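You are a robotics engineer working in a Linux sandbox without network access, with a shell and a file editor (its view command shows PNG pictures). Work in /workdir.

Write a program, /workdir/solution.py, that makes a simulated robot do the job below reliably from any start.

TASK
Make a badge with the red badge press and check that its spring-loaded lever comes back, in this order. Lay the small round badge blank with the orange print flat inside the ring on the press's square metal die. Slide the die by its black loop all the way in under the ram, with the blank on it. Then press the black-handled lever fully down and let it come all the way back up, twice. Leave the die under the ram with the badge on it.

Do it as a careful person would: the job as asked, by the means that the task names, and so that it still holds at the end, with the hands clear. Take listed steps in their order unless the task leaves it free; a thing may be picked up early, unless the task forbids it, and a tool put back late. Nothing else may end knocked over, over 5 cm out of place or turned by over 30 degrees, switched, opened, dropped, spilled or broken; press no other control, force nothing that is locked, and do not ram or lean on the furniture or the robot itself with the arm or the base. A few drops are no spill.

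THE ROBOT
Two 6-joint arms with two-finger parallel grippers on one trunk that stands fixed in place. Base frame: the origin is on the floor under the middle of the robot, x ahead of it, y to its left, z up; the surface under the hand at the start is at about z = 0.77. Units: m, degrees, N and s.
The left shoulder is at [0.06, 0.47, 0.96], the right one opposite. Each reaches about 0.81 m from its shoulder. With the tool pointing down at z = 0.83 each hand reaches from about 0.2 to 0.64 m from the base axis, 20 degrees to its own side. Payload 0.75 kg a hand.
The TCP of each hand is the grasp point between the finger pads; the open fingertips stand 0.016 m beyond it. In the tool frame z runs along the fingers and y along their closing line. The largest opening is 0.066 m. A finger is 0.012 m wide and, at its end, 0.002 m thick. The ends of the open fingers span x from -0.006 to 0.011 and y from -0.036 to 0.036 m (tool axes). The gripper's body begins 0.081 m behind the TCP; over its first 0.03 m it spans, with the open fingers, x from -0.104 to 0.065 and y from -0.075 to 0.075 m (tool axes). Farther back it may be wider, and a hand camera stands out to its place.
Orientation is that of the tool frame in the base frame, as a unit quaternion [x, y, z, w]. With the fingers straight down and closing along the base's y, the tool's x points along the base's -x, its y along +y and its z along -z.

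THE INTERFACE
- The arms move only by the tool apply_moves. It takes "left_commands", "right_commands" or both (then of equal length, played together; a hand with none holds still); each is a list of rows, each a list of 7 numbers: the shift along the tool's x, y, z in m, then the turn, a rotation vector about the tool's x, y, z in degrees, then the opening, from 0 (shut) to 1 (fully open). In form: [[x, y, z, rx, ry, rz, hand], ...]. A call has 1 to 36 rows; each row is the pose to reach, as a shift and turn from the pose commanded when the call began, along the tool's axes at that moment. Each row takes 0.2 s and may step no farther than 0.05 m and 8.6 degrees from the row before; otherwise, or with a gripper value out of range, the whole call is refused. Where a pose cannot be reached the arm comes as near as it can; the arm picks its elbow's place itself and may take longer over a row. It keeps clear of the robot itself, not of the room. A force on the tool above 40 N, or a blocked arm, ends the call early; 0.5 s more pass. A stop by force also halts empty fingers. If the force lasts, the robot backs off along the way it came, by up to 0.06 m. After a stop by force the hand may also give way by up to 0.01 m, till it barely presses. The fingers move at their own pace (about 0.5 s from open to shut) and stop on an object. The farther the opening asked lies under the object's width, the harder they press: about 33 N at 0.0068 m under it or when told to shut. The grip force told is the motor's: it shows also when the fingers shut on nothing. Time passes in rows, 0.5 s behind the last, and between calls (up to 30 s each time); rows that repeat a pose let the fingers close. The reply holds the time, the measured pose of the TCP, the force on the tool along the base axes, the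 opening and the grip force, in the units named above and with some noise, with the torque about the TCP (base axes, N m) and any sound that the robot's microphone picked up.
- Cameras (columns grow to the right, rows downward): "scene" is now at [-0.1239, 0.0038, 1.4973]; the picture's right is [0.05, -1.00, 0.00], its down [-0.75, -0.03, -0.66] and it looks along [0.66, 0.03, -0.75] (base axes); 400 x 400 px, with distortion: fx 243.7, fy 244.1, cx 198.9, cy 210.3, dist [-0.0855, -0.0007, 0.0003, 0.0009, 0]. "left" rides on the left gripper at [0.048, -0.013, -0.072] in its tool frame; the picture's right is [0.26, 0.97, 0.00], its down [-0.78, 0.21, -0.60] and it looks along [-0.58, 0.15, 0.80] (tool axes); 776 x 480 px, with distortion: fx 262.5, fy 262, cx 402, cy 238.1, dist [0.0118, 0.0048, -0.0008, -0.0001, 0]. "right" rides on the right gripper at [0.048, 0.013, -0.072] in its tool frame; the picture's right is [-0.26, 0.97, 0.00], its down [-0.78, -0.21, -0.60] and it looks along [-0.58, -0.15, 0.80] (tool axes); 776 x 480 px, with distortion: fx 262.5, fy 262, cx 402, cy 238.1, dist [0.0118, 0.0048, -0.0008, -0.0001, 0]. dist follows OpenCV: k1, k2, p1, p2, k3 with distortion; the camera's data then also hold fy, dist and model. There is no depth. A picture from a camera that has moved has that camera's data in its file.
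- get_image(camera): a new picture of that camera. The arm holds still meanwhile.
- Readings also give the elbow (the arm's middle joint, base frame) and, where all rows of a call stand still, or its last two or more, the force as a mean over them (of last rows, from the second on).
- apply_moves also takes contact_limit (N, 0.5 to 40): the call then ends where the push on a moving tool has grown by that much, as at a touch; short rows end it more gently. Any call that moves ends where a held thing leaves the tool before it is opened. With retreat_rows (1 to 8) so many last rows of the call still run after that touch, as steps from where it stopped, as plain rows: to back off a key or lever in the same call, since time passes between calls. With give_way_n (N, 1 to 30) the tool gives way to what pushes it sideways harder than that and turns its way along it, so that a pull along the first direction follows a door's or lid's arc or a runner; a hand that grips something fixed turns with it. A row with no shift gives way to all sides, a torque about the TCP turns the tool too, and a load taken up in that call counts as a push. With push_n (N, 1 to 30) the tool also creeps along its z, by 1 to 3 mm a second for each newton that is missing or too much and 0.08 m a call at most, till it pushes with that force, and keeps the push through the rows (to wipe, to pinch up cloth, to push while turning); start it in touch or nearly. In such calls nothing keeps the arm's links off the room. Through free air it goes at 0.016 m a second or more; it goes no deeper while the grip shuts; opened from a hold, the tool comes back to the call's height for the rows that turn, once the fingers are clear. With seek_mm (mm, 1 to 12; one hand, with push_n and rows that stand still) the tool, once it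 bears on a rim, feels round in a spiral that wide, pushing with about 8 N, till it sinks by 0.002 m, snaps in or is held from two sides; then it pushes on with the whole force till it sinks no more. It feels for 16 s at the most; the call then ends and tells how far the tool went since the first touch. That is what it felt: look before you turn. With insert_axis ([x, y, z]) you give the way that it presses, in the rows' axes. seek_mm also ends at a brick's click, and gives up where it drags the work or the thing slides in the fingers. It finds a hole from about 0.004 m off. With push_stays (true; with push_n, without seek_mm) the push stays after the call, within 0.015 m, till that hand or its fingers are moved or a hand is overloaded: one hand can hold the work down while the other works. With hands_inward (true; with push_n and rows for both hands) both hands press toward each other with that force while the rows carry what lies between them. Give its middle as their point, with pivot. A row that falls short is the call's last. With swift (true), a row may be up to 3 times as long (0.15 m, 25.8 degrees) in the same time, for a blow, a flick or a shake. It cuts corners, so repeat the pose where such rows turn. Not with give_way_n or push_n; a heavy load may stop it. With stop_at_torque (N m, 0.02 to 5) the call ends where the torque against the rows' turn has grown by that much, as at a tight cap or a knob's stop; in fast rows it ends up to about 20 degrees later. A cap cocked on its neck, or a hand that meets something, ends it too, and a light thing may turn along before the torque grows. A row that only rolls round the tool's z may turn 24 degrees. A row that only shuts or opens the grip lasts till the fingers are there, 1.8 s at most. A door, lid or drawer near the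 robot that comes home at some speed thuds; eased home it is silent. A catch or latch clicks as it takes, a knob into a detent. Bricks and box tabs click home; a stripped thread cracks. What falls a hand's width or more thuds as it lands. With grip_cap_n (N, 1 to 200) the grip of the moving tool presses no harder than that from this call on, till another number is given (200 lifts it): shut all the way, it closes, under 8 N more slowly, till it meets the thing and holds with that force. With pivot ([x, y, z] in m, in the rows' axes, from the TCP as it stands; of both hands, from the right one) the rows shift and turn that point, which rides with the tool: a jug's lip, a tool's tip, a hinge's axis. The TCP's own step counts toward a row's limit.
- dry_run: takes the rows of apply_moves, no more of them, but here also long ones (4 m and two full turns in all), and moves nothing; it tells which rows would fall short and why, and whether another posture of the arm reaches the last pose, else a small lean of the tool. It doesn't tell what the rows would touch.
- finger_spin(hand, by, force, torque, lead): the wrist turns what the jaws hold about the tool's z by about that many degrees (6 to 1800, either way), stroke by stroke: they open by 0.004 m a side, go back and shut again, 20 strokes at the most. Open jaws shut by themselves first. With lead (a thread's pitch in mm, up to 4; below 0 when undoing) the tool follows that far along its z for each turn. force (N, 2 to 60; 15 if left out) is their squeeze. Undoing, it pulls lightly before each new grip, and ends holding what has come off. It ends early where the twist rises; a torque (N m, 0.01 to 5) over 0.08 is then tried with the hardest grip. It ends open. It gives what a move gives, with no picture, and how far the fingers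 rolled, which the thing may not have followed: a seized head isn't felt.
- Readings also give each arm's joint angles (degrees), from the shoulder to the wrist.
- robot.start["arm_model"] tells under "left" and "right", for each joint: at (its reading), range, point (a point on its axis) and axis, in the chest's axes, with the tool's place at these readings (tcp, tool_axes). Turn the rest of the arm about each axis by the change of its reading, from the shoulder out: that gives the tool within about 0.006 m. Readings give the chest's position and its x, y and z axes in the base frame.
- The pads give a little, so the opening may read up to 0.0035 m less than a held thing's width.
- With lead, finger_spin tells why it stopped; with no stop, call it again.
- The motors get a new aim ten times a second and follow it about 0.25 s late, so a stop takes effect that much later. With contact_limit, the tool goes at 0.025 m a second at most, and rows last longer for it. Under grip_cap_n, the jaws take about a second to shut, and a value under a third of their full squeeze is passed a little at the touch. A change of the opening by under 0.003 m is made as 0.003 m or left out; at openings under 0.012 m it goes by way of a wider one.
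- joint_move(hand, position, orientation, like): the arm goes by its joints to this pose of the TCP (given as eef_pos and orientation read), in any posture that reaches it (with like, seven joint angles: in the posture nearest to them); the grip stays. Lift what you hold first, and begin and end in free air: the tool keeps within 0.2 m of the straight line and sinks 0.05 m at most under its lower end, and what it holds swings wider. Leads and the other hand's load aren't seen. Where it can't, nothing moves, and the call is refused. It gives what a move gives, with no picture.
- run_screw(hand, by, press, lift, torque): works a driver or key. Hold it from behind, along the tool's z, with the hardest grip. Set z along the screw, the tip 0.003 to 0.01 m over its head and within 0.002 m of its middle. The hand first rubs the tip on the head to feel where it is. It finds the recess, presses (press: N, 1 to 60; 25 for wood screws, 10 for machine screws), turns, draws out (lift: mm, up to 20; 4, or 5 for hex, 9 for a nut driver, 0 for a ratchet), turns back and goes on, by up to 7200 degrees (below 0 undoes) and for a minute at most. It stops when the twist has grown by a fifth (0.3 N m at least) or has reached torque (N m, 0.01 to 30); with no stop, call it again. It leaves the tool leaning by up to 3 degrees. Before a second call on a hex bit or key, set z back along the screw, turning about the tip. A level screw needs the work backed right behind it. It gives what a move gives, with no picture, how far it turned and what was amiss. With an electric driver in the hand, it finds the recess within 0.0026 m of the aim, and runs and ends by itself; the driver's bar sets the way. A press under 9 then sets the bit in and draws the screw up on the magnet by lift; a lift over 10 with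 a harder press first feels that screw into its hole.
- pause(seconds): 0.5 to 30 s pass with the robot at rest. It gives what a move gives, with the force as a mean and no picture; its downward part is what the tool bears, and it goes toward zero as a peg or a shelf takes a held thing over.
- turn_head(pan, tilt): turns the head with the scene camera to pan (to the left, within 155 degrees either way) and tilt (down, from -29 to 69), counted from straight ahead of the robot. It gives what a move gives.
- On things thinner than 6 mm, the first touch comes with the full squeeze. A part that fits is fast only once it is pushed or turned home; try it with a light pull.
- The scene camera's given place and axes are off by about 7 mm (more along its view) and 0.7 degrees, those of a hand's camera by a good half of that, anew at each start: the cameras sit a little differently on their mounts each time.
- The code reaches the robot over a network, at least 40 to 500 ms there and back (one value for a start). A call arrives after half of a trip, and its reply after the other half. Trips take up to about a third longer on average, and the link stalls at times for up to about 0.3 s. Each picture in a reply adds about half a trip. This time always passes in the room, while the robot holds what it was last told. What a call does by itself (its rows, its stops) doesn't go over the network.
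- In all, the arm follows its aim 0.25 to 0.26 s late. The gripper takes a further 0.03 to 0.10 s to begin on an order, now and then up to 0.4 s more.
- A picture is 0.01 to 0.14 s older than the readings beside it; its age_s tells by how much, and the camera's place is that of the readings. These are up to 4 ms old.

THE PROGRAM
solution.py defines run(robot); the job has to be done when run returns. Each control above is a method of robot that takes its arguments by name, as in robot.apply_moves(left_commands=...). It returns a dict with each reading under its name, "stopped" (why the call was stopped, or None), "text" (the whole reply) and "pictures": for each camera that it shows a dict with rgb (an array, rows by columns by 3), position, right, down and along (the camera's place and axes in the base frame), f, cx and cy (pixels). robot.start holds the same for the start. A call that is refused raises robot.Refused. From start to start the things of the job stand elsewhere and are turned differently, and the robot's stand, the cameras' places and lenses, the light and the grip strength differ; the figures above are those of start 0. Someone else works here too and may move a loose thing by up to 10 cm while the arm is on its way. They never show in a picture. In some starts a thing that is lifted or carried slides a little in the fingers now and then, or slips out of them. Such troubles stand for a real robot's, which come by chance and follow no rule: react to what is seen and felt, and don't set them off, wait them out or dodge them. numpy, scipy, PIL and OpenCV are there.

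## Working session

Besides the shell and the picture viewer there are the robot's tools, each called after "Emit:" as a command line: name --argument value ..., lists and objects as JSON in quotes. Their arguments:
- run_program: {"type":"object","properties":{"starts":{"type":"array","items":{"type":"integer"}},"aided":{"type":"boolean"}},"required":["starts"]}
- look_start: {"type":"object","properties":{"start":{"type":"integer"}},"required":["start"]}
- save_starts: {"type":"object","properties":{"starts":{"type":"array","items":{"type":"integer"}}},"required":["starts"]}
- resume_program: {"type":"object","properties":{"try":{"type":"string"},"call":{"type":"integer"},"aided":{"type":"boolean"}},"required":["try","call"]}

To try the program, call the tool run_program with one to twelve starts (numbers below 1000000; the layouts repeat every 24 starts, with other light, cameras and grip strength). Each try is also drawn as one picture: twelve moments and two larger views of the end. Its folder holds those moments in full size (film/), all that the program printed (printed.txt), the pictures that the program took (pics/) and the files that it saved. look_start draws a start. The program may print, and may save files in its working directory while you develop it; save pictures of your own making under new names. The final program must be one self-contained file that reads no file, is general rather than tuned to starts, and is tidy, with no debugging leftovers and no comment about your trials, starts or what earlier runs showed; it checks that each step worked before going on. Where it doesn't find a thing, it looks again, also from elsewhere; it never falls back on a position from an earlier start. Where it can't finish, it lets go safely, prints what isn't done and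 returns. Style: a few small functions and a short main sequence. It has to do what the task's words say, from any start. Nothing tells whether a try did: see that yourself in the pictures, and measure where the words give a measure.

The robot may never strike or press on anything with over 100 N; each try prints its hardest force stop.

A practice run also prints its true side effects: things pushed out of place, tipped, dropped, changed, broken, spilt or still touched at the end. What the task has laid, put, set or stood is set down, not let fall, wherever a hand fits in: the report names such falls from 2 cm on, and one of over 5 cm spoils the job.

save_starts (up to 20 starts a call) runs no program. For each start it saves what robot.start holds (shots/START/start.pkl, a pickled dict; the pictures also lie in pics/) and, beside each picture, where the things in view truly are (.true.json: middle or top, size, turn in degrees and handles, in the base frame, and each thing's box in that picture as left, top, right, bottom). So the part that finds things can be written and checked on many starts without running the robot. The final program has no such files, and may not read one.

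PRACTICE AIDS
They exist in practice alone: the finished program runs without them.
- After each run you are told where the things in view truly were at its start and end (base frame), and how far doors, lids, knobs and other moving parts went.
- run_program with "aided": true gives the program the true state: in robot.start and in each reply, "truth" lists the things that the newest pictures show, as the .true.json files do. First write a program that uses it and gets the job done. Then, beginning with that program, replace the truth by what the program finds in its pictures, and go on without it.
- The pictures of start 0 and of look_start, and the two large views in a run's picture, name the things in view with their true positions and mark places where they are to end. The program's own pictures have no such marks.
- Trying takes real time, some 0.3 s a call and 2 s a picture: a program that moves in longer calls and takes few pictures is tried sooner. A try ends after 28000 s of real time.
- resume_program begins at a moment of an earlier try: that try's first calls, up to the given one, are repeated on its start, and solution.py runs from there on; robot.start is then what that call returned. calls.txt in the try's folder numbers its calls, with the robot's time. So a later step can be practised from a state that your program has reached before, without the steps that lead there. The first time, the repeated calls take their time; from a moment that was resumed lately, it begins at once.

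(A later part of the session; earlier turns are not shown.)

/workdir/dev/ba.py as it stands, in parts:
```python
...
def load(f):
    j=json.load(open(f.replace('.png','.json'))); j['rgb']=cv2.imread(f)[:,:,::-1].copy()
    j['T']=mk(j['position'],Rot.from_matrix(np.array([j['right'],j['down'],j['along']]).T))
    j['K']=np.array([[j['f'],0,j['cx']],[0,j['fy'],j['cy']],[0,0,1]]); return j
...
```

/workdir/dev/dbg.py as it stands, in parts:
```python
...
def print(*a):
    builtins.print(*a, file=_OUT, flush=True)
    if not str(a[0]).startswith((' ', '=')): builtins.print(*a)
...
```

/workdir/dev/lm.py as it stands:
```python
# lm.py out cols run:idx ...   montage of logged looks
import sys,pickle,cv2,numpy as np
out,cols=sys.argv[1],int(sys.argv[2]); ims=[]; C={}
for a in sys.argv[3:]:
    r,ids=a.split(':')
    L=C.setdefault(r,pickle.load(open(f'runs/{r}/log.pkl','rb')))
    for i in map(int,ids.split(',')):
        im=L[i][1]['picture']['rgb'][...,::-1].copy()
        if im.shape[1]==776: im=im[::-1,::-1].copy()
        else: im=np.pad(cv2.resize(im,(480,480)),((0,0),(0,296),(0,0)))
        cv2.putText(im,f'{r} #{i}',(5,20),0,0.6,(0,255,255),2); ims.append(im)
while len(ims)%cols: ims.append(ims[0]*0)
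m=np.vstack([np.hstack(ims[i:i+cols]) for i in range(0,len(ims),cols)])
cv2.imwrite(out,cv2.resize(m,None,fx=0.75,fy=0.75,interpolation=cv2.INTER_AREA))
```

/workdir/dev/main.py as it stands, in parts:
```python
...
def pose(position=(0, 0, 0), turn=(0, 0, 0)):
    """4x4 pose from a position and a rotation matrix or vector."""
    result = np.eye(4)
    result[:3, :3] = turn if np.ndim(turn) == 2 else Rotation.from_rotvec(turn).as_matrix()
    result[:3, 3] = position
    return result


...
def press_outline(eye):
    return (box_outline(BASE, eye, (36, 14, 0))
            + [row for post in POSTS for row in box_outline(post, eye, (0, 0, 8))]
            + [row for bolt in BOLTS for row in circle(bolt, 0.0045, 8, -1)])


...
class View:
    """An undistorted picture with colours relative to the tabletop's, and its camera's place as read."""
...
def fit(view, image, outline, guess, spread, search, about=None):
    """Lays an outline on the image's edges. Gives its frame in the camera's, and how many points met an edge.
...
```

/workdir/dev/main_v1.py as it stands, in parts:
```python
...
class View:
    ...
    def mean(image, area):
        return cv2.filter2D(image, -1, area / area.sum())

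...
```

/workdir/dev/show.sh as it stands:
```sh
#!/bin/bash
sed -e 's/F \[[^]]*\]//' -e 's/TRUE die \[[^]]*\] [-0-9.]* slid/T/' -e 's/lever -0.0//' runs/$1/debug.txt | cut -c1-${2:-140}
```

```bash
cd /workdir; python dev/lm.py dev/m.png 2 017_start21:17,21,22,24,25,26; dev/show.sh 017_start21 200 | grep -v '^   t' | head -75; grep -n 'TRUE' runs/017_start21/debug.txt | awk 'NR%6==0' | cut -c1-200
```

```text
== get_ready
 look #0 scene
  spot_press [188] (array([474.6,  18.6, 770. ]), array([0. , 0. , 0.1]))
 look #1 left
  calibrate [66, 66, 35] [ 43.9 -10.7 -84.4]
  sight [95, 95, 93, 95, 92, 94, 93] True jump [ 1.9 22.7  0.9] tips [  3.3 174.2 190.4] turn [-1.2  2.  -0.5]
== find_blank
 look #2 left
  sight [89, 89, 89, 89, 89, 89, 89] True jump [ 3.4  2.7 -2. ] tips [  1.5 152.2 187.4] turn [-0.9  2.6 -0.5]
  see_disc [] (None, False)
  see_disc [] (None, False)
  look_for_blank [89, 89, 89, 89, 89, 89, 89] (None, False)
 look #3 left
  sight [78, 78, 78, 78, 78, 78, 78] True jump [ 0.  -2.8  1.4] tips [  0.5 285.8 195.2] turn [-1.1  2.7 -0.4]
  see_disc [34, 35, 36] (array([ 85. , 182.8,   4.4]), True)
  look_for_blank [78, 78, 78, 78, 78, 78, 78, 34, 35, 36] (array([ 85. , 182.8,   4.4]), True)
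 look #4 left
  sight [33, 33, 33, 33, 33, 32, 5] False jump [0. 0. 0.] tips [ 87.5 179.8  75.1] turn [-1.1  2.7 -0.4]
  see_disc [36, 36, 36] (array([ 80.2, 187. ,   5.4]), True)
  look_for_blank [33, 33, 33, 33, 33, 32, 5, 36, 36, 36] (array([ 80.2, 187. ,   5.4]), True)
== pick_up
 look #5 left
  sight [0, 0, 0, 0, 0, 0, 0] False jump [0. 0. 0.] tips [ 83.  185.   22.3] turn [-1.1  2.7 -0.4]
  see_disc [35, 34] (array([ 78.9, 189.9,   4.6]), True)
  look_for_blank [0, 0, 0, 0, 0, 0, 0, 35, 34] (array([ 78.9, 189.9,   4.6]), True)
== set_in_ring
 look #6 left
  sight [65, 65, 65, 65, 65, 65, 65] True jump [4.  1.5 0.6] tips [ 3.3  3.9 62.5] turn [-0.6  3.  -0.7]
  see_die [65, 65, 65, 65, 65, 65, 65, 27] [-0.2  0.2  0.5]
  see_disc [35, 35] (array([-0.5, 10.8, 63.6]), True)
  ring_offset [65, 65, 65, 65, 65, 65, 65, 27, 35, 35] [-0.3 10.6 18.2]
 look #7 left
  sight [60, 60, 60, 60, 60, 60, 60] True jump [ 0.6  0.1 -0.1] tips [ 4.2 -7.1 58.7] turn [ 0.3  3.  -0.5]
  see_die [60, 60, 60, 60, 60, 60, 60, 27] [0.  0.  0.7]
  see_disc [36, 36] (array([ 0.4, -0.2, 59.9]), True)
  ring_offset [60, 60, 60, 60, 60, 60, 60, 27, 36, 36] [ 0.4 -0.3 14.2]
 look #8 left
  sight [56, 56, 57, 57, 57, 57, 56] True jump [-0.5 -1.1  0.4] tips [ 1.6 -9.3 48.9] turn [-0.1  3.  -0.7]
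  see_die [56, 56, 57, 57, 57, 57, 56, 26] [-0.   0.1  0.9]
  see_disc [36, 36] (array([-2.1, -2.4, 50.1]), True)
  ring_offset [56, 56, 57, 57, 57, 57, 56, 26, 36, 36] [-2.1 -2.5  4.2]
 look #9 left
  sight [62, 62, 62, 62, 62, 62, 62] True jump [ 0.3  0.5 -0.2] tips [ 4.8 -6.5 58.2] turn [ 0.2  3.  -0.5]
  see_die [62, 62, 62, 62, 62, 62, 62, 26] [0.1 0.  0.8]
  see_disc [32, 32] (array([ 1. ,  0.4, 59.6]), True)
  ring_offset [62, 62, 62, 62, 62, 62, 62, 26, 32, 32] [ 0.9  0.4 13.9]
 look #10 left
  sight [55, 55, 55, 55, 55, 55, 55] True jump [-0.2 -0.4  0.1] tips [ 2.  -6.2 47.1] turn [-0.   2.9 -0.6]
  see_die [55, 55, 55, 55, 55, 55, 55, 26] [0.2 0.1 0.7]
  see_disc [37, 16] (array([-1.8,  0.8, 48.4]), True)
  ring_offset [55, 55, 55, 55, 55, 55, 55, 26, 37, 16] [-2.   0.7  2.7]
 look #11 left
  sight [60, 60, 60, 60, 60, 60, 60] True jump [0.  0.1 0.2] tips [ 4.  -6.7 59.7] turn [ 0.2  3.  -0.6]
  see_die [60, 60, 60, 60, 60, 60, 60, 27] [ 0.1 -0.1  0.7]
  see_disc [33, 33] (array([ 0.3,  0.1, 61.2]), True)
  ring_offset [60, 60, 60, 60, 60, 60, 60, 27, 33, 33] [ 0.2  0.2 15.5]
 look #12 left
  sight [54, 54, 54, 54, 54, 54, 54] True jump [0.4 0.1 0.3] tips [ 3.4 -8.  46.6] turn [-0.1  2.8 -0.7]
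  see_die [54, 54, 54, 54, 54, 54, 54, 27] [0.2 0.2 0.9]
  see_disc [37, 19] (array([-0.4, -1. , 47.7]), True)
  ring_offset [54, 54, 54, 54, 54, 54, 54, 27, 37, 19] [-0.6 -1.2  1.8]
== lies_in_ring
 look #13 left
  sight [74, 74, 74, 74, 74, 55, 64] True jump [-1.1  1.7 -1.3] tips [-1.1  1.3 81.3] turn [-0.5  3.1 -0.5]
  see_die [74, 74, 74, 74, 74, 55, 64, 29] [0.8 0.1 0.3]
  see_disc [38, 38] (array([ 0.2, -0.9, 46.1]), True)
  ring_offset [74, 74, 74, 74, 74, 55, 64, 29, 38, 38] [-0.5 -1.   0.8]
== slide_die
 look #14 left
  sight [64, 64, 65, 64, 66, 64, 46] True jump [-1.6 -3.6  6.2] tips [-60.4 -10.8  98. ] turn [-0.8  2.8 -1.5]
  see_die [64, 64, 65, 64, 66, 64, 46, 18] [ 1.3  0.3 -0. ]
 look #15 left
  sight [46, 46, 46, 46, 46, 46, 46] True jump [ 0.5 -0.8  0.5] tips [-60.5  -6.7  46.9] turn [-1.3  2.8 -1.1]
  see_die [46, 46, 46, 46, 46, 46, 46, 26] [ 1.9 -0.1  0.2]
 look #16 left
13:   t 10 tips [ -1.9 149.5 189.4] gap 66.1 F [-9.  8.  1.] TRUE die [470.   0.] 0.0 slid 0.0 lever -0.0 blank [ 83. 185.   4.] tilt 0 
37:   t 32 tips [ 81.9 188.6  18.7] gap 56.0 F [2. 1. 3.] TRUE die [470.   0.] 0.0 slid 0.0 lever -0.0 blank [ 83. 185.   4.] tilt 0 
44:   t 45 tips [ -0.6 112.2  11.3] gap 36.5 F [ 10.  -6. -12.] TRUE die [470.   0.] 0.0 slid 0.0 lever -0.0 blank [  1. 111.  14.] tilt 0 
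55:   t 59 tips [ 3.6 -7.3 58.8] gap 36.5 F [-8. 10.  5.] TRUE die [470.   0.] 0.0 slid 0.0 lever -0.0 blank [-1.  0. 55.] tilt 3 
81:   t 70 tips [ 4.6 -6.5 59.8] gap 36.5 F [ 3. -4. -9.] TRUE die [470.   0.] 0.0 slid 0.0 lever -0.0 blank [ 0.  1. 56.] tilt 2 
92:   t 77 tips [ 3.  -8.1 46.3] gap 36.5 F [ 3. -0.  6.] TRUE die [470.   0.] 0.0 slid 0.0 lever -0.0 blank [-1. -1. 43.] tilt 2 
113:   t 96 tips [-61.   -5.8  46.4] gap 25.9 F [-3.  5.  5.] TRUE die [471.   0.] 0.0 slid 1.1 lever -0.0 blank [ 0.1  0.  42. ] tilt 0 
125:   t 109 tips [ 39.  -12.4  35.4] gap 26.3 F [-13.   8.   9.] TRUE die [565.   0.] 0.0 slid 95.0 lever -0.0 blank [93.  0. 42.] tilt 0 
141:   t 137 tips [ 57.8 -37.7 276. ] gap 66.1 F [-13.  12.   1.] TRUE die [565.   0.] 0.0 slid 95.0 lever -0.0 blank [93.  0. 42.] tilt 0 
152:   t 151 tips [-31.4 -22.4  87.9] gap 66.1 F [-8.  4. 25.] TRUE die [565.   0.] 0.0 slid 95.0 lever 56.1 blank [94.  0. 41.] tilt 0 
165:   t 182 tips [-33.8 -16.2 109.8] gap 66.1 F [ 6. -2. 13.] TRUE die [564.   1.] 0.0 slid 94.4 lever 49.9 blank [93.4 -1.  41. ] tilt 0 
178:   t 196 tips [ 38.4 -33.  274.9] gap 66.1 F [-9.  8.  1.] TRUE die [563.   1.] 0.0 slid 94.1 lever -0.0 blank [94.1 -1.  41. ] tilt 0 
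195:   t 218 tips [ 15.7  79.9 109.4] gap 66.1 F [-13.   9.   2.] TRUE die [563.   1.] 0.0 slid 94.1 lever -0.0 blank [94.1 -1.  41. ] tilt 0 
212:   t 235 tips [-19.8  99.6 140. ] gap 66.1 F [ 14. -10.  -4.] TRUE die [563.   1.] 0.0 slid 94.1 lever -0.0 blank [94.1 -1.  41. ] tilt 0 
```

View /workdir/dev/m.png

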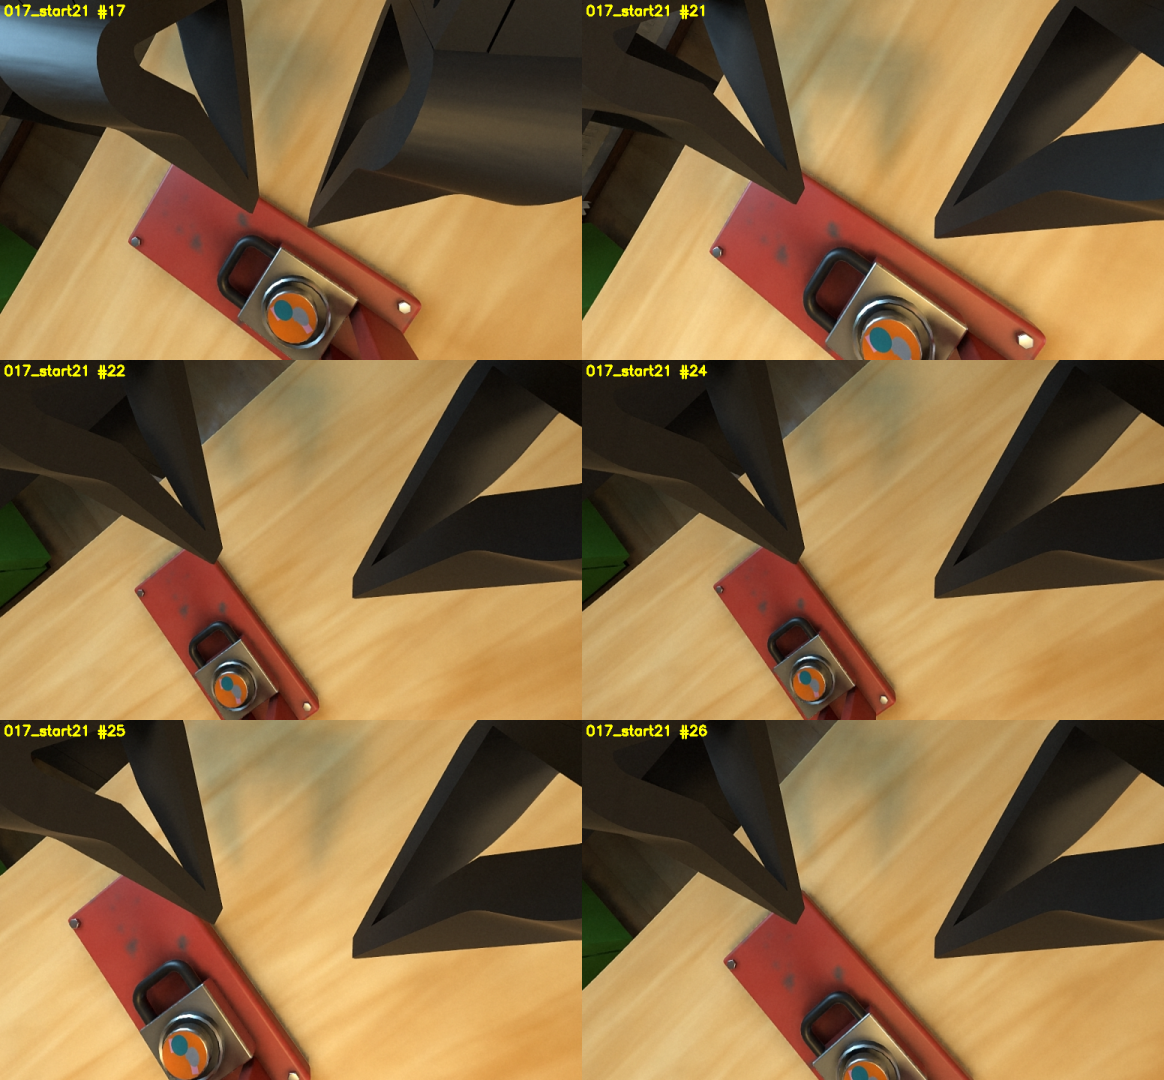

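```bash
cd /workdir; cat dev/ov.py; cat dev/t17.py; dev/show.sh 017_start21 200 | grep -v '^   t' | sed -n 75,95p; python dev/ov.py 017_start21:1,17,21,22
```

```text
# ov.py run:i,j : overlay prior (yellow) and fitted (green) press outlines
import sys,pickle,cv2,numpy as np
sys.path.insert(0,'dev')
from main import *
np.set_printoptions(precision=1,suppress=True)
ims=[]
for a in sys.argv[1:]:
    r,ids=a.split(':'); L=pickle.load(open(f'runs/{r}/log.pkl','rb'))
    for i in map(int,ids.split(',')):
        e=L[i][1]; v=View(e['picture']); press=e['press']; g=inv(e['tips']@e['mount'])@press
        ol=press_outline(inv(g)[:3,3])
        found,c=fit(v,v.red,ol,g,(0.02,)*3+(0.06,)*3,50,np.eye(4))
        p=e['picture']; K=np.array([[p['f'],0,p['cx']],[0,p['fy'],p['cy']],[0,0,1]])
        im=cv2.undistort(p['rgb'],K,np.array(p['dist']))[...,::-1].copy()
        for fr,col in((g,(0,255,255)),(found,(0,255,0))):
            for px in v.project(fr,ol)[1]: cv2.circle(im,tuple((px+.5).astype(int)),1,col,-1)
        cv2.putText(im,f'{r} #{i} {c:.0f}',(5,20),0,0.6,(0,255,255),2); ims.append(im)
if len(ims)%2: ims.append(ims[0]*0)
cv2.imwrite('dev/o.png',np.vstack([np.hstack(ims[i:i+2]) for i in range(0,len(ims),2)]))
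import sys,pickle,glob,cv2,numpy as np,collections
sys.path.insert(0,'dev')
from main import *
R=collections.defaultdict(list)
for r in sys.argv[1:]:
    L=pickle.load(open(f'{r}/log.pkl','rb'))
    for i,(_,e) in enumerate(L):
        if e['camera']!='left' or e['mount'] is None: continue
        v=View(e['picture']); press=e['press']; g=inv(e['tips']@e['mount'])@press
        ol=press_outline(inv(g)[:3,3])
        f,c=max((fit(v,v.red,ol,pose(0.008*w)@g,(0.02,)*3+(0.04,)*3,50,np.eye(4)) for w in (0*X,Z,-Z)),key=lambda o:o[1])
        _,px,n=v.project(f,ol); vis=np.sum(np.isfinite(sample(v.red,px+3*n)+sample(v.red,px-3*n)))
        t=(inv(press)@e['tips']); p=t[:3,3]
        kind='lever' if p[2]>0.25 else 'high' if p[2]>0.14 else 'loaded' if abs(p[0]-0.05)<0.015 and abs(p[1]-0.07)<0.012 and p[2]>0.09 else 'hover' if p[1]>0.06 else 'loop' if p[0]<-0.025 else 'ring'
        R[kind].append((round(c/max(vis,1),2),round(c),int(vis),r[5:],i))
for k,l in R.items():
    a=np.array([x[:2] for x in l]); print(k,len(l),'ratio',np.percentile(a[:,0],(0,10,50,100)),'count',np.percentile(a[:,1],(0,10,50,100)))
    print('   ',sorted(l)[:7])
 look #16 left
  sight [43, 43, 43, 43, 43, 43, 43] True jump [ 0.5 -0.  -0.4] tips [-41.6 -11.2  33. ] turn [-1.7  2.8 -1.2]
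  see_die [43, 43, 43, 43, 43, 43, 43, 25] [21.1  0.2  0.3]
== is_loaded
 look #17 left
  sight [68, 67, 67, 67, 67, 67, 68] True jump [-3.1  2.5 -0.4] tips [ 46.4  73.3 101.5] turn [-1.   2.6 -1. ]
  see_die [68, 67, 67, 67, 67, 67, 68, 28] [94.   0.6  1.2]
  see_disc [36, 36] (array([92. ,  0.5, 50.9]), True)
  ring_offset [68, 67, 67, 67, 67, 67, 68, 28, 36, 36] [-2.  -0.1  4.7]
 look #18 left
  sight [59, 60, 59, 58, 59, 59, 58] True jump [14.7  0.7 17.9] tips [ 11.3  46.4 358.4] turn [-2.7  0.3 -1.3]
  see_lever [59, 60, 59, 58, 59, 59, 58] 59.5
== work_lever
  hand_angle [] 8.5
  hand_angle [] 6.7
  hand_angle [] 4.3
  hand_angle [] 2.6
  hand_angle [] 2.2
  hand_angle [] 2.0
  hand_angle [] 2.0
  hand_angle [] 63.2Traceback (most recent call last):
  File "/workdir/dev/ov.py", line 10, in <module>
    e=L[i][1]; v=View(e['picture']); press=e['press']; g=inv(e['tips']@e['mount'])@press
                                                             ~~~~~~~~~^~~~~~~~~~~
ValueError: matmul: Input operand 1 does not have enough dimensions (has 0, gufunc core with signature (n?,k),(k,m?)->(n?,m?) requires 1)
```

View /workdir/dev/o.png

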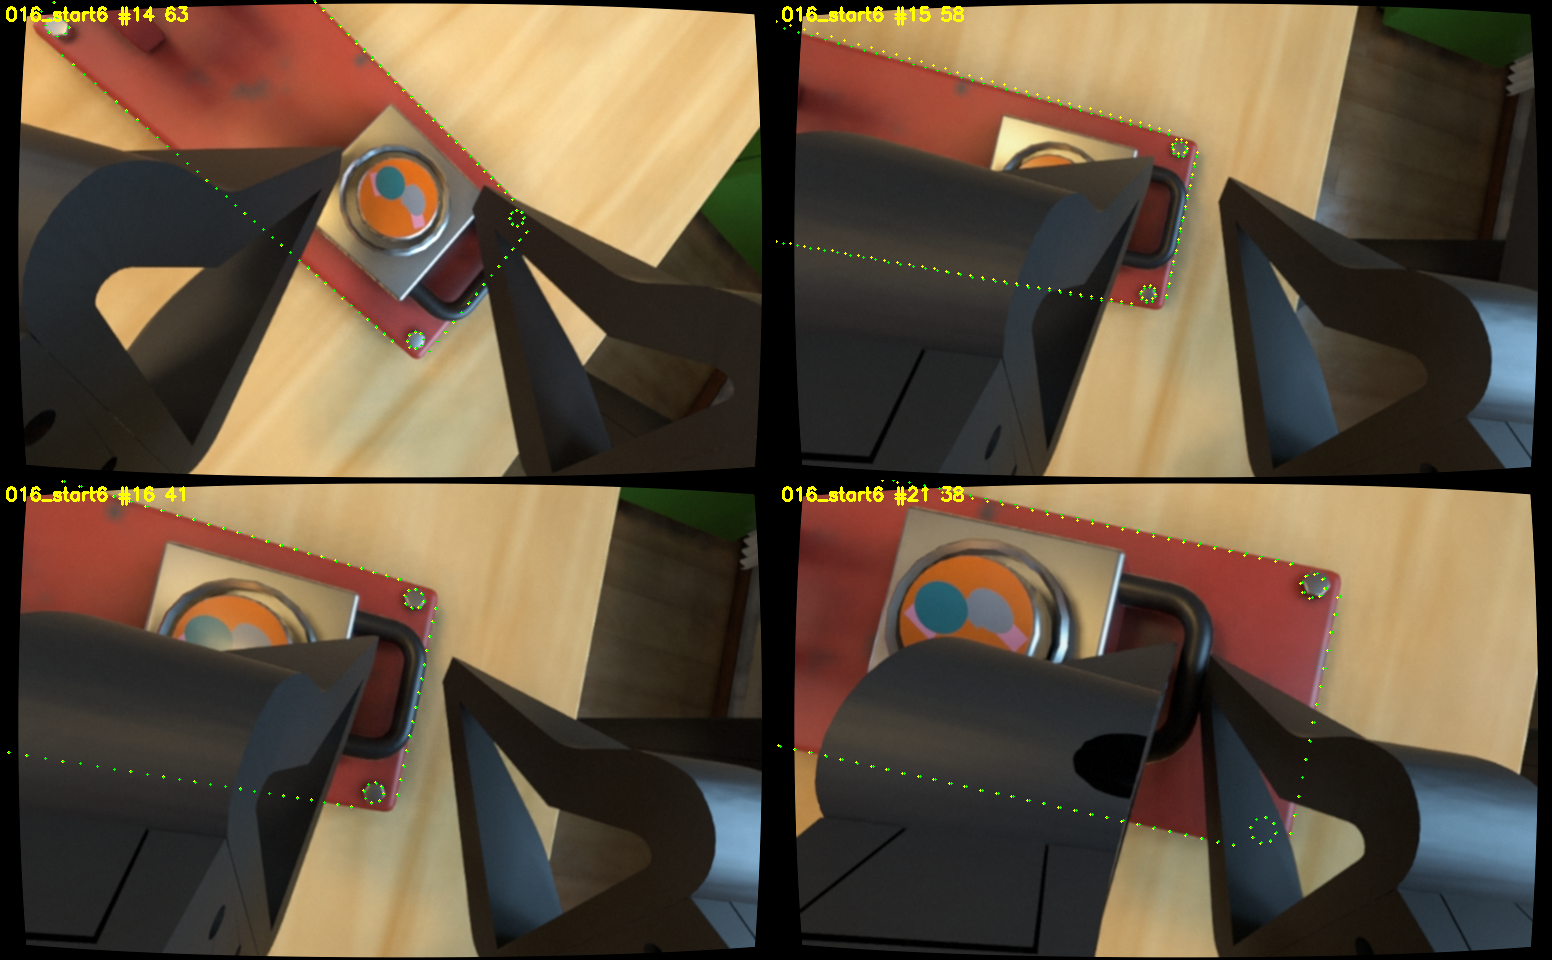

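```bash
cd /workdir; python dev/ov.py 017_start21:2,17,21,22,18,20
```

```text
(no output)
```

View /workdir/dev/o.png

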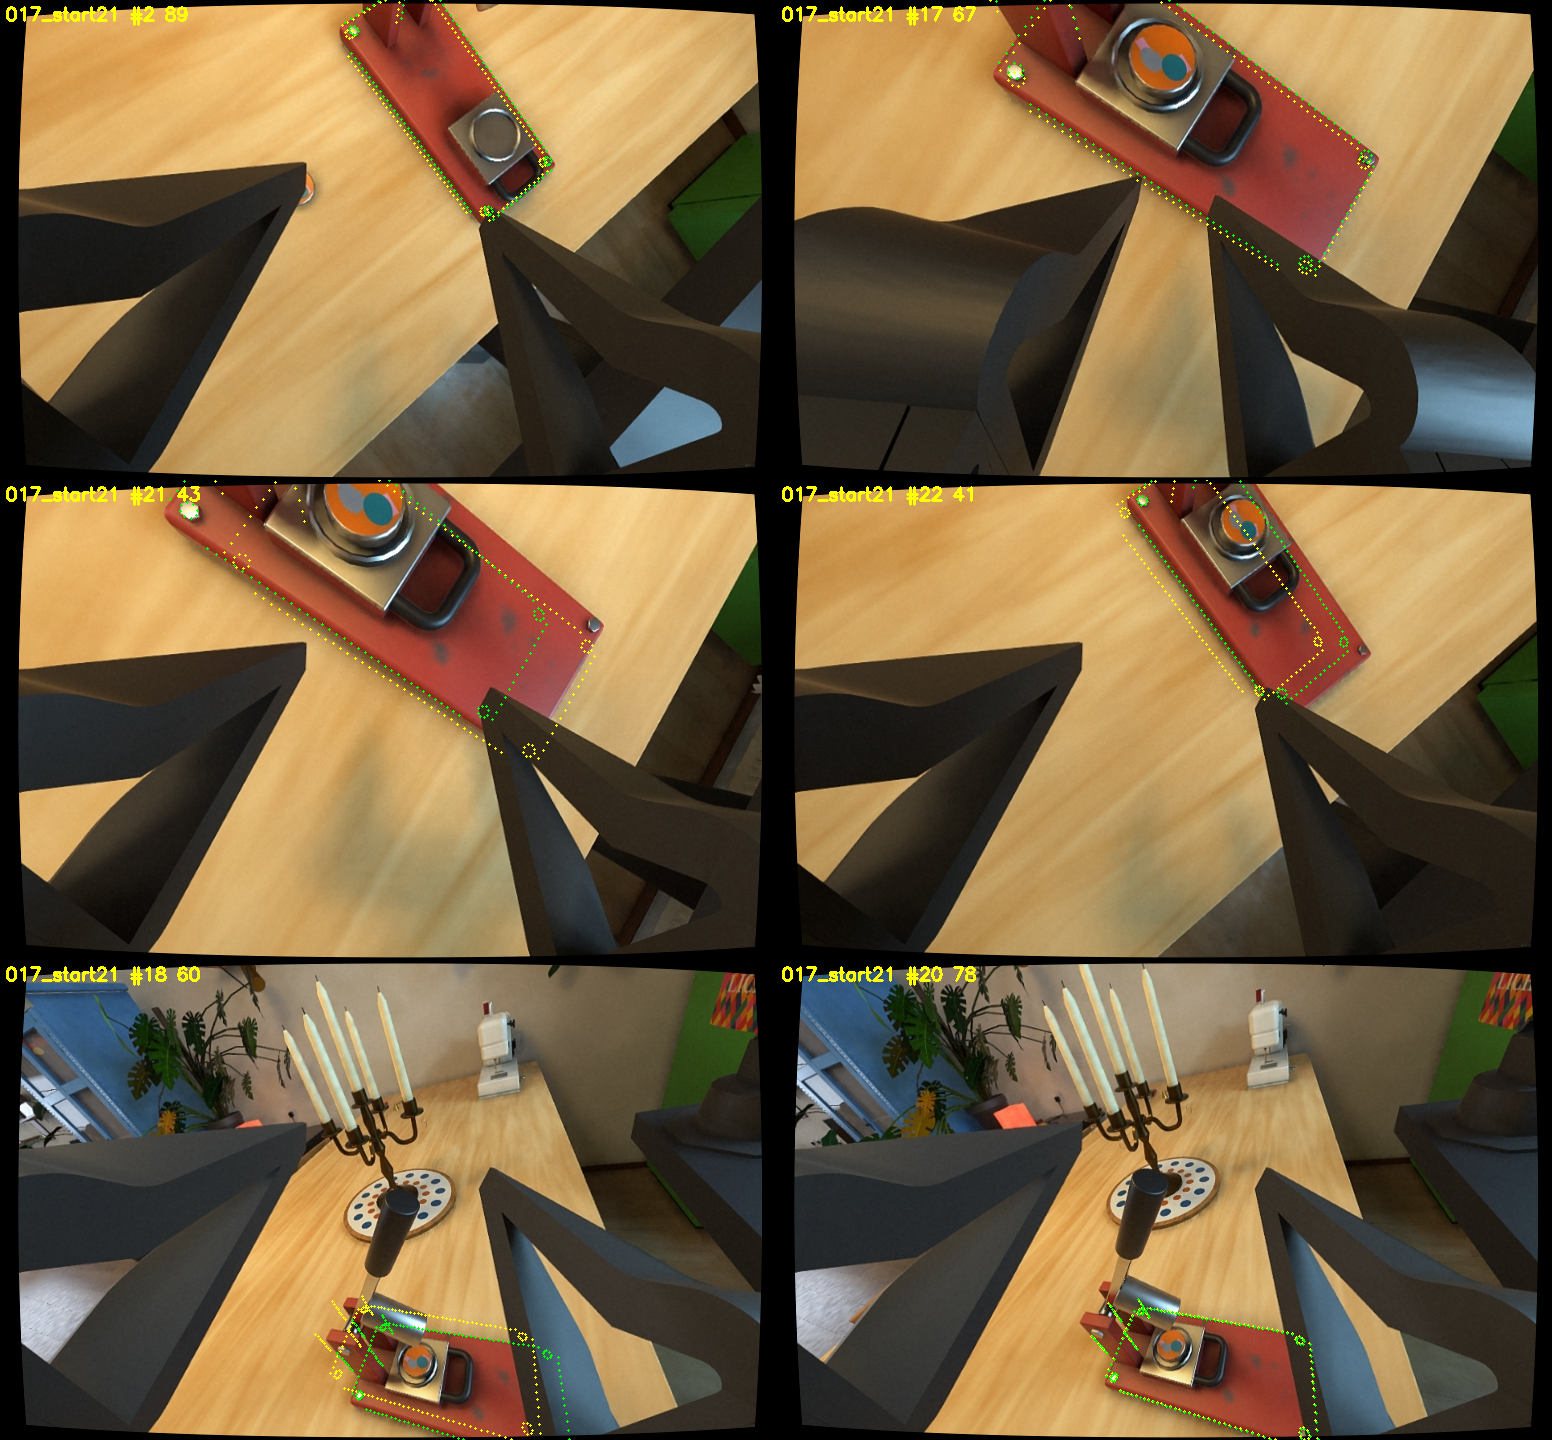

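```bash
cd /workdir; nproc; cat > dev/t18.py <<'EOF'
# capture range of sight under perturbed priors
import sys,pickle,glob,time,collections,numpy as np,cv2
cv2.setNumThreads(1)
sys.path.insert(0,'dev')
from main import *
from multiprocessing import Pool
def kind_of(p):
    return 'lever' if p[2]>0.25 else 'high' if p[2]>0.14 else 'loaded' if abs(p[0]-0.05)<0.015 and abs(p[1]-0.07)<0.012 and p[2]>0.09 else 'hover' if p[1]>0.06 else 'loop' if p[0]<-0.025 else 'ring'
def multi(v,g,ways):
    ol=press_outline(inv(g)[:3,3])
    fits=[fit(v,v.red,ol,pose(w)@g,(0.02,)*3+(0.04,)*3,50,np.eye(4)) for w in ways]
    most=max(c for _,c in fits)
    return next(f for f in fits if f[1]>most-3)
W7=[0.008*w for w in (0*X,X,-X,Y,-Y,Z,-Z)]
def A(v,g): return multi(v,g,W7)
def B(v,g): return multi(v,g,W7+[0.018*Z,-0.018*Z,0.03*Z,-0.03*Z])
def C(v,g):
    f,c=multi(v,g,[d*Z for d in (0,.01,-.01,.02,-.02,.032,-.032)]); return f,c
def D(v,g):
    f,c=C(v,g); f2,c2=multi(v,f,W7[:5]); return (f2,c2) if c2>c+3 else (f,c)
S=dict(A=A,B=B,C=C,D=D)
def job(r):
    out=[]; L=pickle.load(open(f'{r}/log.pkl','rb')); rng=np.random.default_rng(1)
    for i,(_,e) in enumerate(L):
        if e['camera']!='left' or e['mount'] is None or i%2: continue
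        v=View(e['picture']); press=e['press']; g=inv(e['tips']@e['mount'])@press
        k=kind_of((inv(press)@e['tips'])[:3,3])
        if k=='hover': continue
        ref,c=B(v,g)
        if c<24: continue
        tips=press@inv(ref)@inv(e['mount'])
        for n in range(2):
            t=pose(tips[:3,3]+rng.normal(0,0.012,3),(pose(turn=rng.normal(0,0.025,3))@tips)[:3,:3])
            g=inv(t@e['mount'])@press
            for name,s in S.items():
                t0=time.time(); f,cc=s(v,g)
                out.append((k,name,norm((press@inv(f)@inv(e['mount'])-tips)[:3,3]),cc,c,time.time()-t0,r,i))
    return out
if __name__=='__main__':
    with Pool() as p: R=sum(p.map(job,sys.argv[1:]),[])
    pickle.dump(R,open('dev/t18.pkl','wb'))
    for k in ('high','lever','loaded','ring','loop'):
        for name in S:
            a=np.array([x[2:6] for x in R if x[0]==k and x[1]==name])
            if len(a): print(k,name,len(a),'bad>8mm',np.sum(a[:,0]>0.008),'of which count>=55:',np.sum((a[:,0]>0.008)&(a[:,1]>=55)),'median',round(np.median(a[:,0])*1000,1),'t',a[:,3].mean().round(2))
EOF
OMP_NUM_THREADS=1 timeout 560 python dev/t18.py runs/017_start* runs/016_start*
```

```text
2
high A 48 bad>8mm 1 of which count>=55: 1 median 0.6 t 0.17
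high B 48 bad>8mm 1 of which count>=55: 1 median 0.6 t 0.26
high C 48 bad>8mm 1 of which count>=55: 1 median 0.6 t 0.16
high D 48 bad>8mm 1 of which count>=55: 1 median 0.6 t 0.28
lever A 40 bad>8mm 3 of which count>=55: 3 median 3.4 t 0.16
lever B 40 bad>8mm 3 of which count>=55: 3 median 3.4 t 0.24
lever C 40 bad>8mm 3 of which count>=55: 3 median 3.4 t 0.15
lever D 40 bad>8mm 3 of which count>=55: 3 median 3.4 t 0.27
loaded A 32 bad>8mm 3 of which count>=55: 2 median 0.8 t 0.16
loaded B 32 bad>8mm 2 of which count>=55: 2 median 0.8 t 0.25
loaded C 32 bad>8mm 1 of which count>=55: 1 median 0.7 t 0.17
loaded D 32 bad>8mm 1 of which count>=55: 1 median 0.7 t 0.27
ring A 74 bad>8mm 8 of which count>=55: 0 median 0.1 t 0.16
ring B 74 bad>8mm 7 of which count>=55: 0 median 0.1 t 0.25
ring C 74 bad>8mm 11 of which count>=55: 0 median 0.2 t 0.16
ring D 74 bad>8mm 3 of which count>=55: 0 median 0.1 t 0.27
loop A 44 bad>8mm 1 of which count>=55: 0 median 0.5 t 0.16
loop B 44 bad>8mm 0 of which count>=55: 0 median 0.4 t 0.24
loop C 44 bad>8mm 2 of which count>=55: 0 median 0.5 t 0.15
loop D 44 bad>8mm 2 of which count>=55: 0 median 0.5 t 0.27
```

```bash
cd /workdir; python dev/ov.py 017_start17:12,16 017_start21:16 017_start8:14; python - <<'EOF'
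import pickle,numpy as np
R=pickle.load(open('dev/t18.pkl','rb'))
for x in R:
    if x[1]=='D' and x[2]>0.008: print(x[0],round(x[2]*1000),round(x[3]),round(x[4]),x[6],x[7])
EOF
grep -h -A2 'look #' runs/01[67]*/debug.txt | grep see_die | sed 's/.*, \([0-9]*\)\] \[.*/\1/' | sort -n | uniq -c | tr '\n' ' '
```

```text
high 15 60 60 runs/017_start15 8
ring 16 45 48 runs/017_start17 8
ring 38 41 38 runs/017_start17 16
ring 29 41 38 runs/017_start17 16
lever 9 76 76 runs/017_start17 18
loop 36 47 43 runs/017_start21 16
loop 31 45 43 runs/017_start21 16
loaded 14 65 62 runs/017_start8 20
lever 9 72 71 runs/016_start14 18
lever 9 73 73 runs/016_start4 20
      1 14       3 15       2 16       4 18       1 19       3 20       2 21       7 22       8 23       6 24      11 25      16 26      20 27      14 28      14 29       9 30       8 31       3 32       5 33       3 34       2 35 
```

View /workdir/dev/o.png

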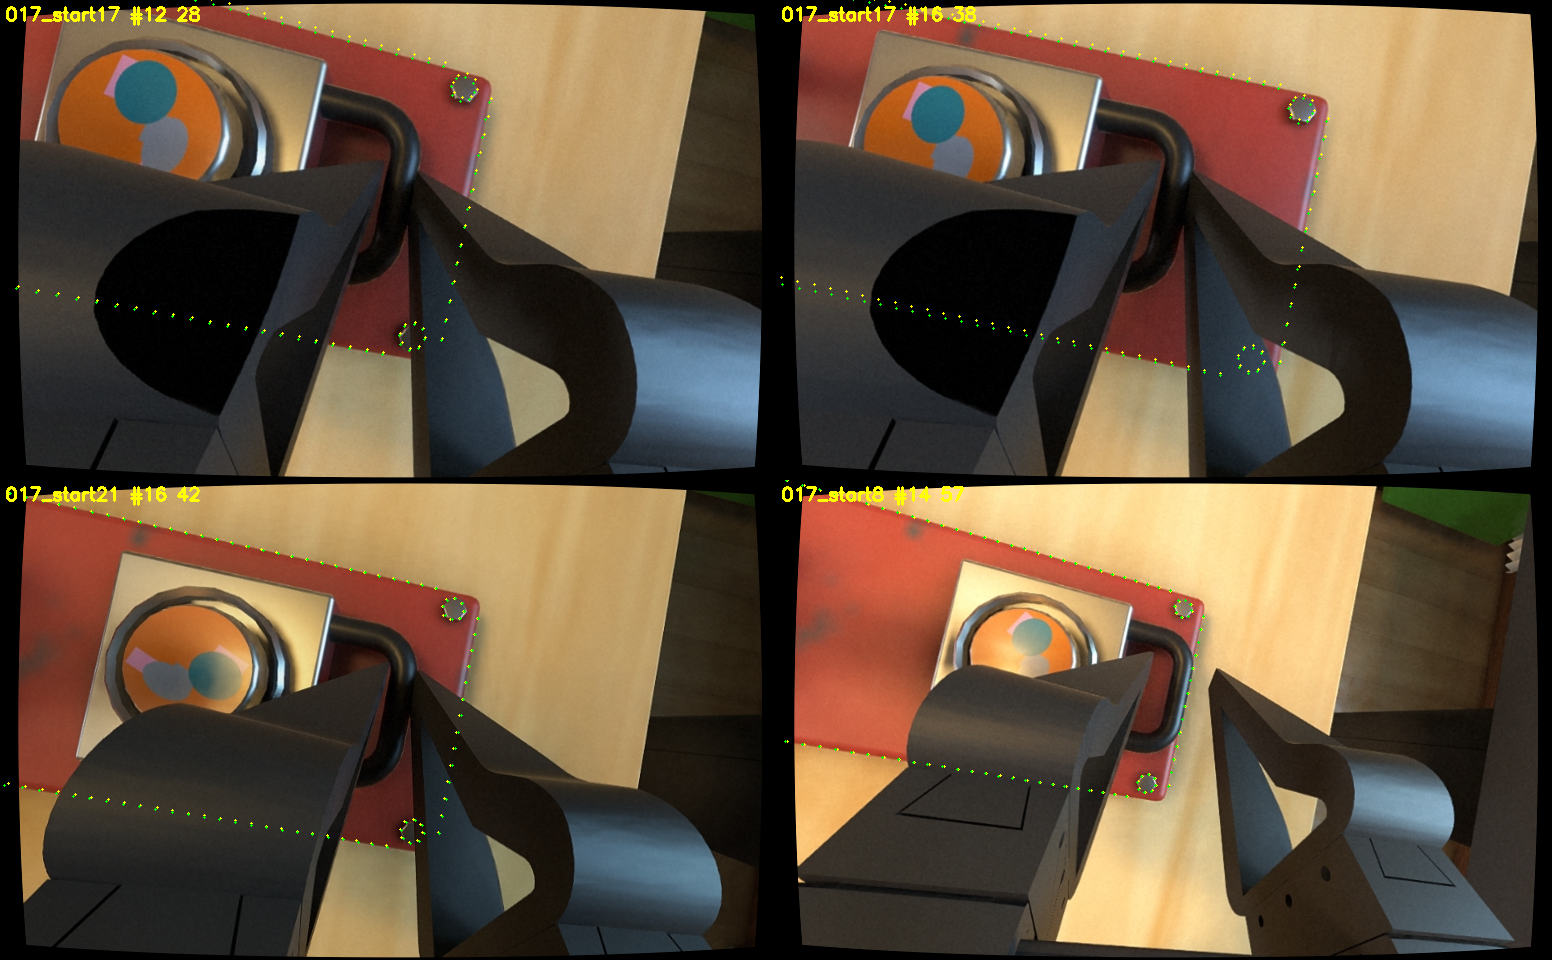

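```bash
cd /workdir; cat > dev/t19.py <<'EOF'
# capture range of sight under perturbed priors; all candidates are stored, rules compared afterwards
import sys,pickle,glob,time,collections,numpy as np,cv2
cv2.setNumThreads(1)
sys.path.insert(0,'dev')
from main import *
from t18 import kind_of,W7,multi
from multiprocessing import Pool
WAYS=[(x,y,z) for z in (0,10,-10,20,-20,32,-32) for x,y in ((0,0),(10,0),(-10,0),(0,10),(0,-10))]
def job(r):
    out=[]; L=pickle.load(open(f'{r}/log.pkl','rb')); rng=np.random.default_rng(1)
    for i,(_,e) in enumerate(L):
        if e['camera']!='left' or e['mount'] is None: continue
        if '017_start21' in r and i>20: continue
        v=View(e['picture']); press=e['press']; g=inv(e['tips']@e['mount'])@press
        k=kind_of((inv(press)@e['tips'])[:3,3])
        if k=='hover' or (k=='ring' and i%2): continue
        ref,c=multi(v,g,W7)
        if c<24: continue
        tips=press@inv(ref)@inv(e['mount'])
        for n in range(2):
            t=pose(tips[:3,3]+rng.normal(0,0.012,3),(pose(turn=rng.normal(0,0.025,3))@tips)[:3,:3]) if n else e['tips']
            g=inv(t@e['mount'])@press; ol=press_outline(inv(g)[:3,3]); cand=[]
            for w in WAYS:
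                f,cc=fit(v,v.red,ol,pose(np.array(w)/1000)@g,(0.02,)*3+(0.04,)*3,50,np.eye(4))
                p=(press@inv(f)@inv(e['mount']))[:3,3]
                cand.append((cc,norm(p-t[:3,3]),norm(p-tips[:3,3]),norm((f-g)[:3,3])))
            out.append((k,n,np.array(cand),c,r,i))
    return out
if __name__=='__main__':
    with Pool() as p: R=sum(p.map(job,sys.argv[1:]),[])
    pickle.dump((WAYS,R),open('dev/t19.pkl','wb'))
EOF
OMP_NUM_THREADS=1 timeout 570 python dev/t19.py runs/017_start* runs/016_start*
cat > dev/t20.py <<'EOF'
import pickle,numpy as np
W,R=pickle.load(open('dev/t19.pkl','rb')); W=np.array(W)
sets={'all35':np.ones(35,bool),'ladder7':(W[:,0]==0)&(W[:,1]==0),'star11':((W[:,0]==0)&(W[:,1]==0))|(W[:,2]==0),'star7':(((W[:,0]==0)&(W[:,1]==0))&(abs(W[:,2])<=10))|(W[:,2]==0),'x15':np.isin(W[:,2],(0,20,-20))}
for name,m in sets.items():
  for pen in (0,150,300,500):
    s=f'{name:8s} {pen:4d} '
    for k in ('high','lever','loaded','ring','loop'):
        s+=f' {k}'
        for n in (0,1):
            e=[]
            for x in R:
                if x[0]==k and x[1]==n:
                    c=x[2][m]; sc=c[:,0]-pen*c[:,1]; j=np.argmax(sc>sc.max()-(3 if pen==0 else 1e-9)); e.append(c[j,2])
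            s+=f' {np.sum(np.array(e)>0.008)}/{len(e)}'
    print(s)
EOF
python dev/t20.py
```

```text
all35       0  high 0/38 0/38 lever 0/42 1/42 loaded 0/27 1/27 ring 1/37 1/37 loop 0/46 3/46
all35     150  high 2/38 1/38 lever 0/42 0/42 loaded 0/27 1/27 ring 0/37 1/37 loop 0/46 0/46
all35     300  high 0/38 1/38 lever 0/42 0/42 loaded 0/27 1/27 ring 0/37 1/37 loop 0/46 2/46
all35     500  high 0/38 2/38 lever 0/42 0/42 loaded 0/27 1/27 ring 0/37 2/37 loop 0/46 4/46
ladder7     0  high 0/38 0/38 lever 0/42 1/42 loaded 0/27 1/27 ring 1/37 3/37 loop 0/46 5/46
ladder7   150  high 2/38 1/38 lever 0/42 1/42 loaded 0/27 1/27 ring 0/37 3/37 loop 0/46 5/46
ladder7   300  high 1/38 2/38 lever 0/42 0/42 loaded 0/27 1/27 ring 0/37 3/37 loop 0/46 5/46
ladder7   500  high 0/38 2/38 lever 0/42 0/42 loaded 0/27 1/27 ring 0/37 3/37 loop 0/46 5/46
star11      0  high 0/38 0/38 lever 0/42 1/42 loaded 0/27 1/27 ring 1/37 1/37 loop 0/46 3/46
star11    150  high 2/38 1/38 lever 0/42 1/42 loaded 0/27 1/27 ring 0/37 1/37 loop 0/46 1/46
star11    300  high 1/38 2/38 lever 0/42 0/42 loaded 0/27 1/27 ring 0/37 1/37 loop 0/46 3/46
star11    500  high 0/38 2/38 lever 0/42 0/42 loaded 0/27 1/27 ring 0/37 2/37 loop 0/46 4/46
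star7       0  high 0/38 0/38 lever 0/42 1/42 loaded 0/27 1/27 ring 0/37 1/37 loop 0/46 3/46
star7     150  high 0/38 1/38 lever 0/42 0/42 loaded 0/27 1/27 ring 0/37 2/37 loop 0/46 1/46
star7     300  high 0/38 1/38 lever 0/42 0/42 loaded 0/27 1/27 ring 0/37 2/37 loop 0/46 3/46
star7     500  high 0/38 2/38 lever 0/42 0/42 loaded 0/27 1/27 ring 0/37 3/37 loop 0/46 4/46
x15         0  high 0/38 0/38 lever 0/42 1/42 loaded 0/27 1/27 ring 0/37 0/37 loop 0/46 2/46
x15       150  high 1/38 1/38 lever 0/42 0/42 loaded 0/27 1/27 ring 0/37 0/37 loop 0/46 0/46
x15       300  high 0/38 1/38 lever 0/42 0/42 loaded 0/27 1/27 ring 0/37 0/37 loop 0/46 2/46
x15       500  high 0/38 1/38 lever 0/42 0/42 loaded 0/27 1/27 ring 0/37 1/37 loop 0/46 4/46
```

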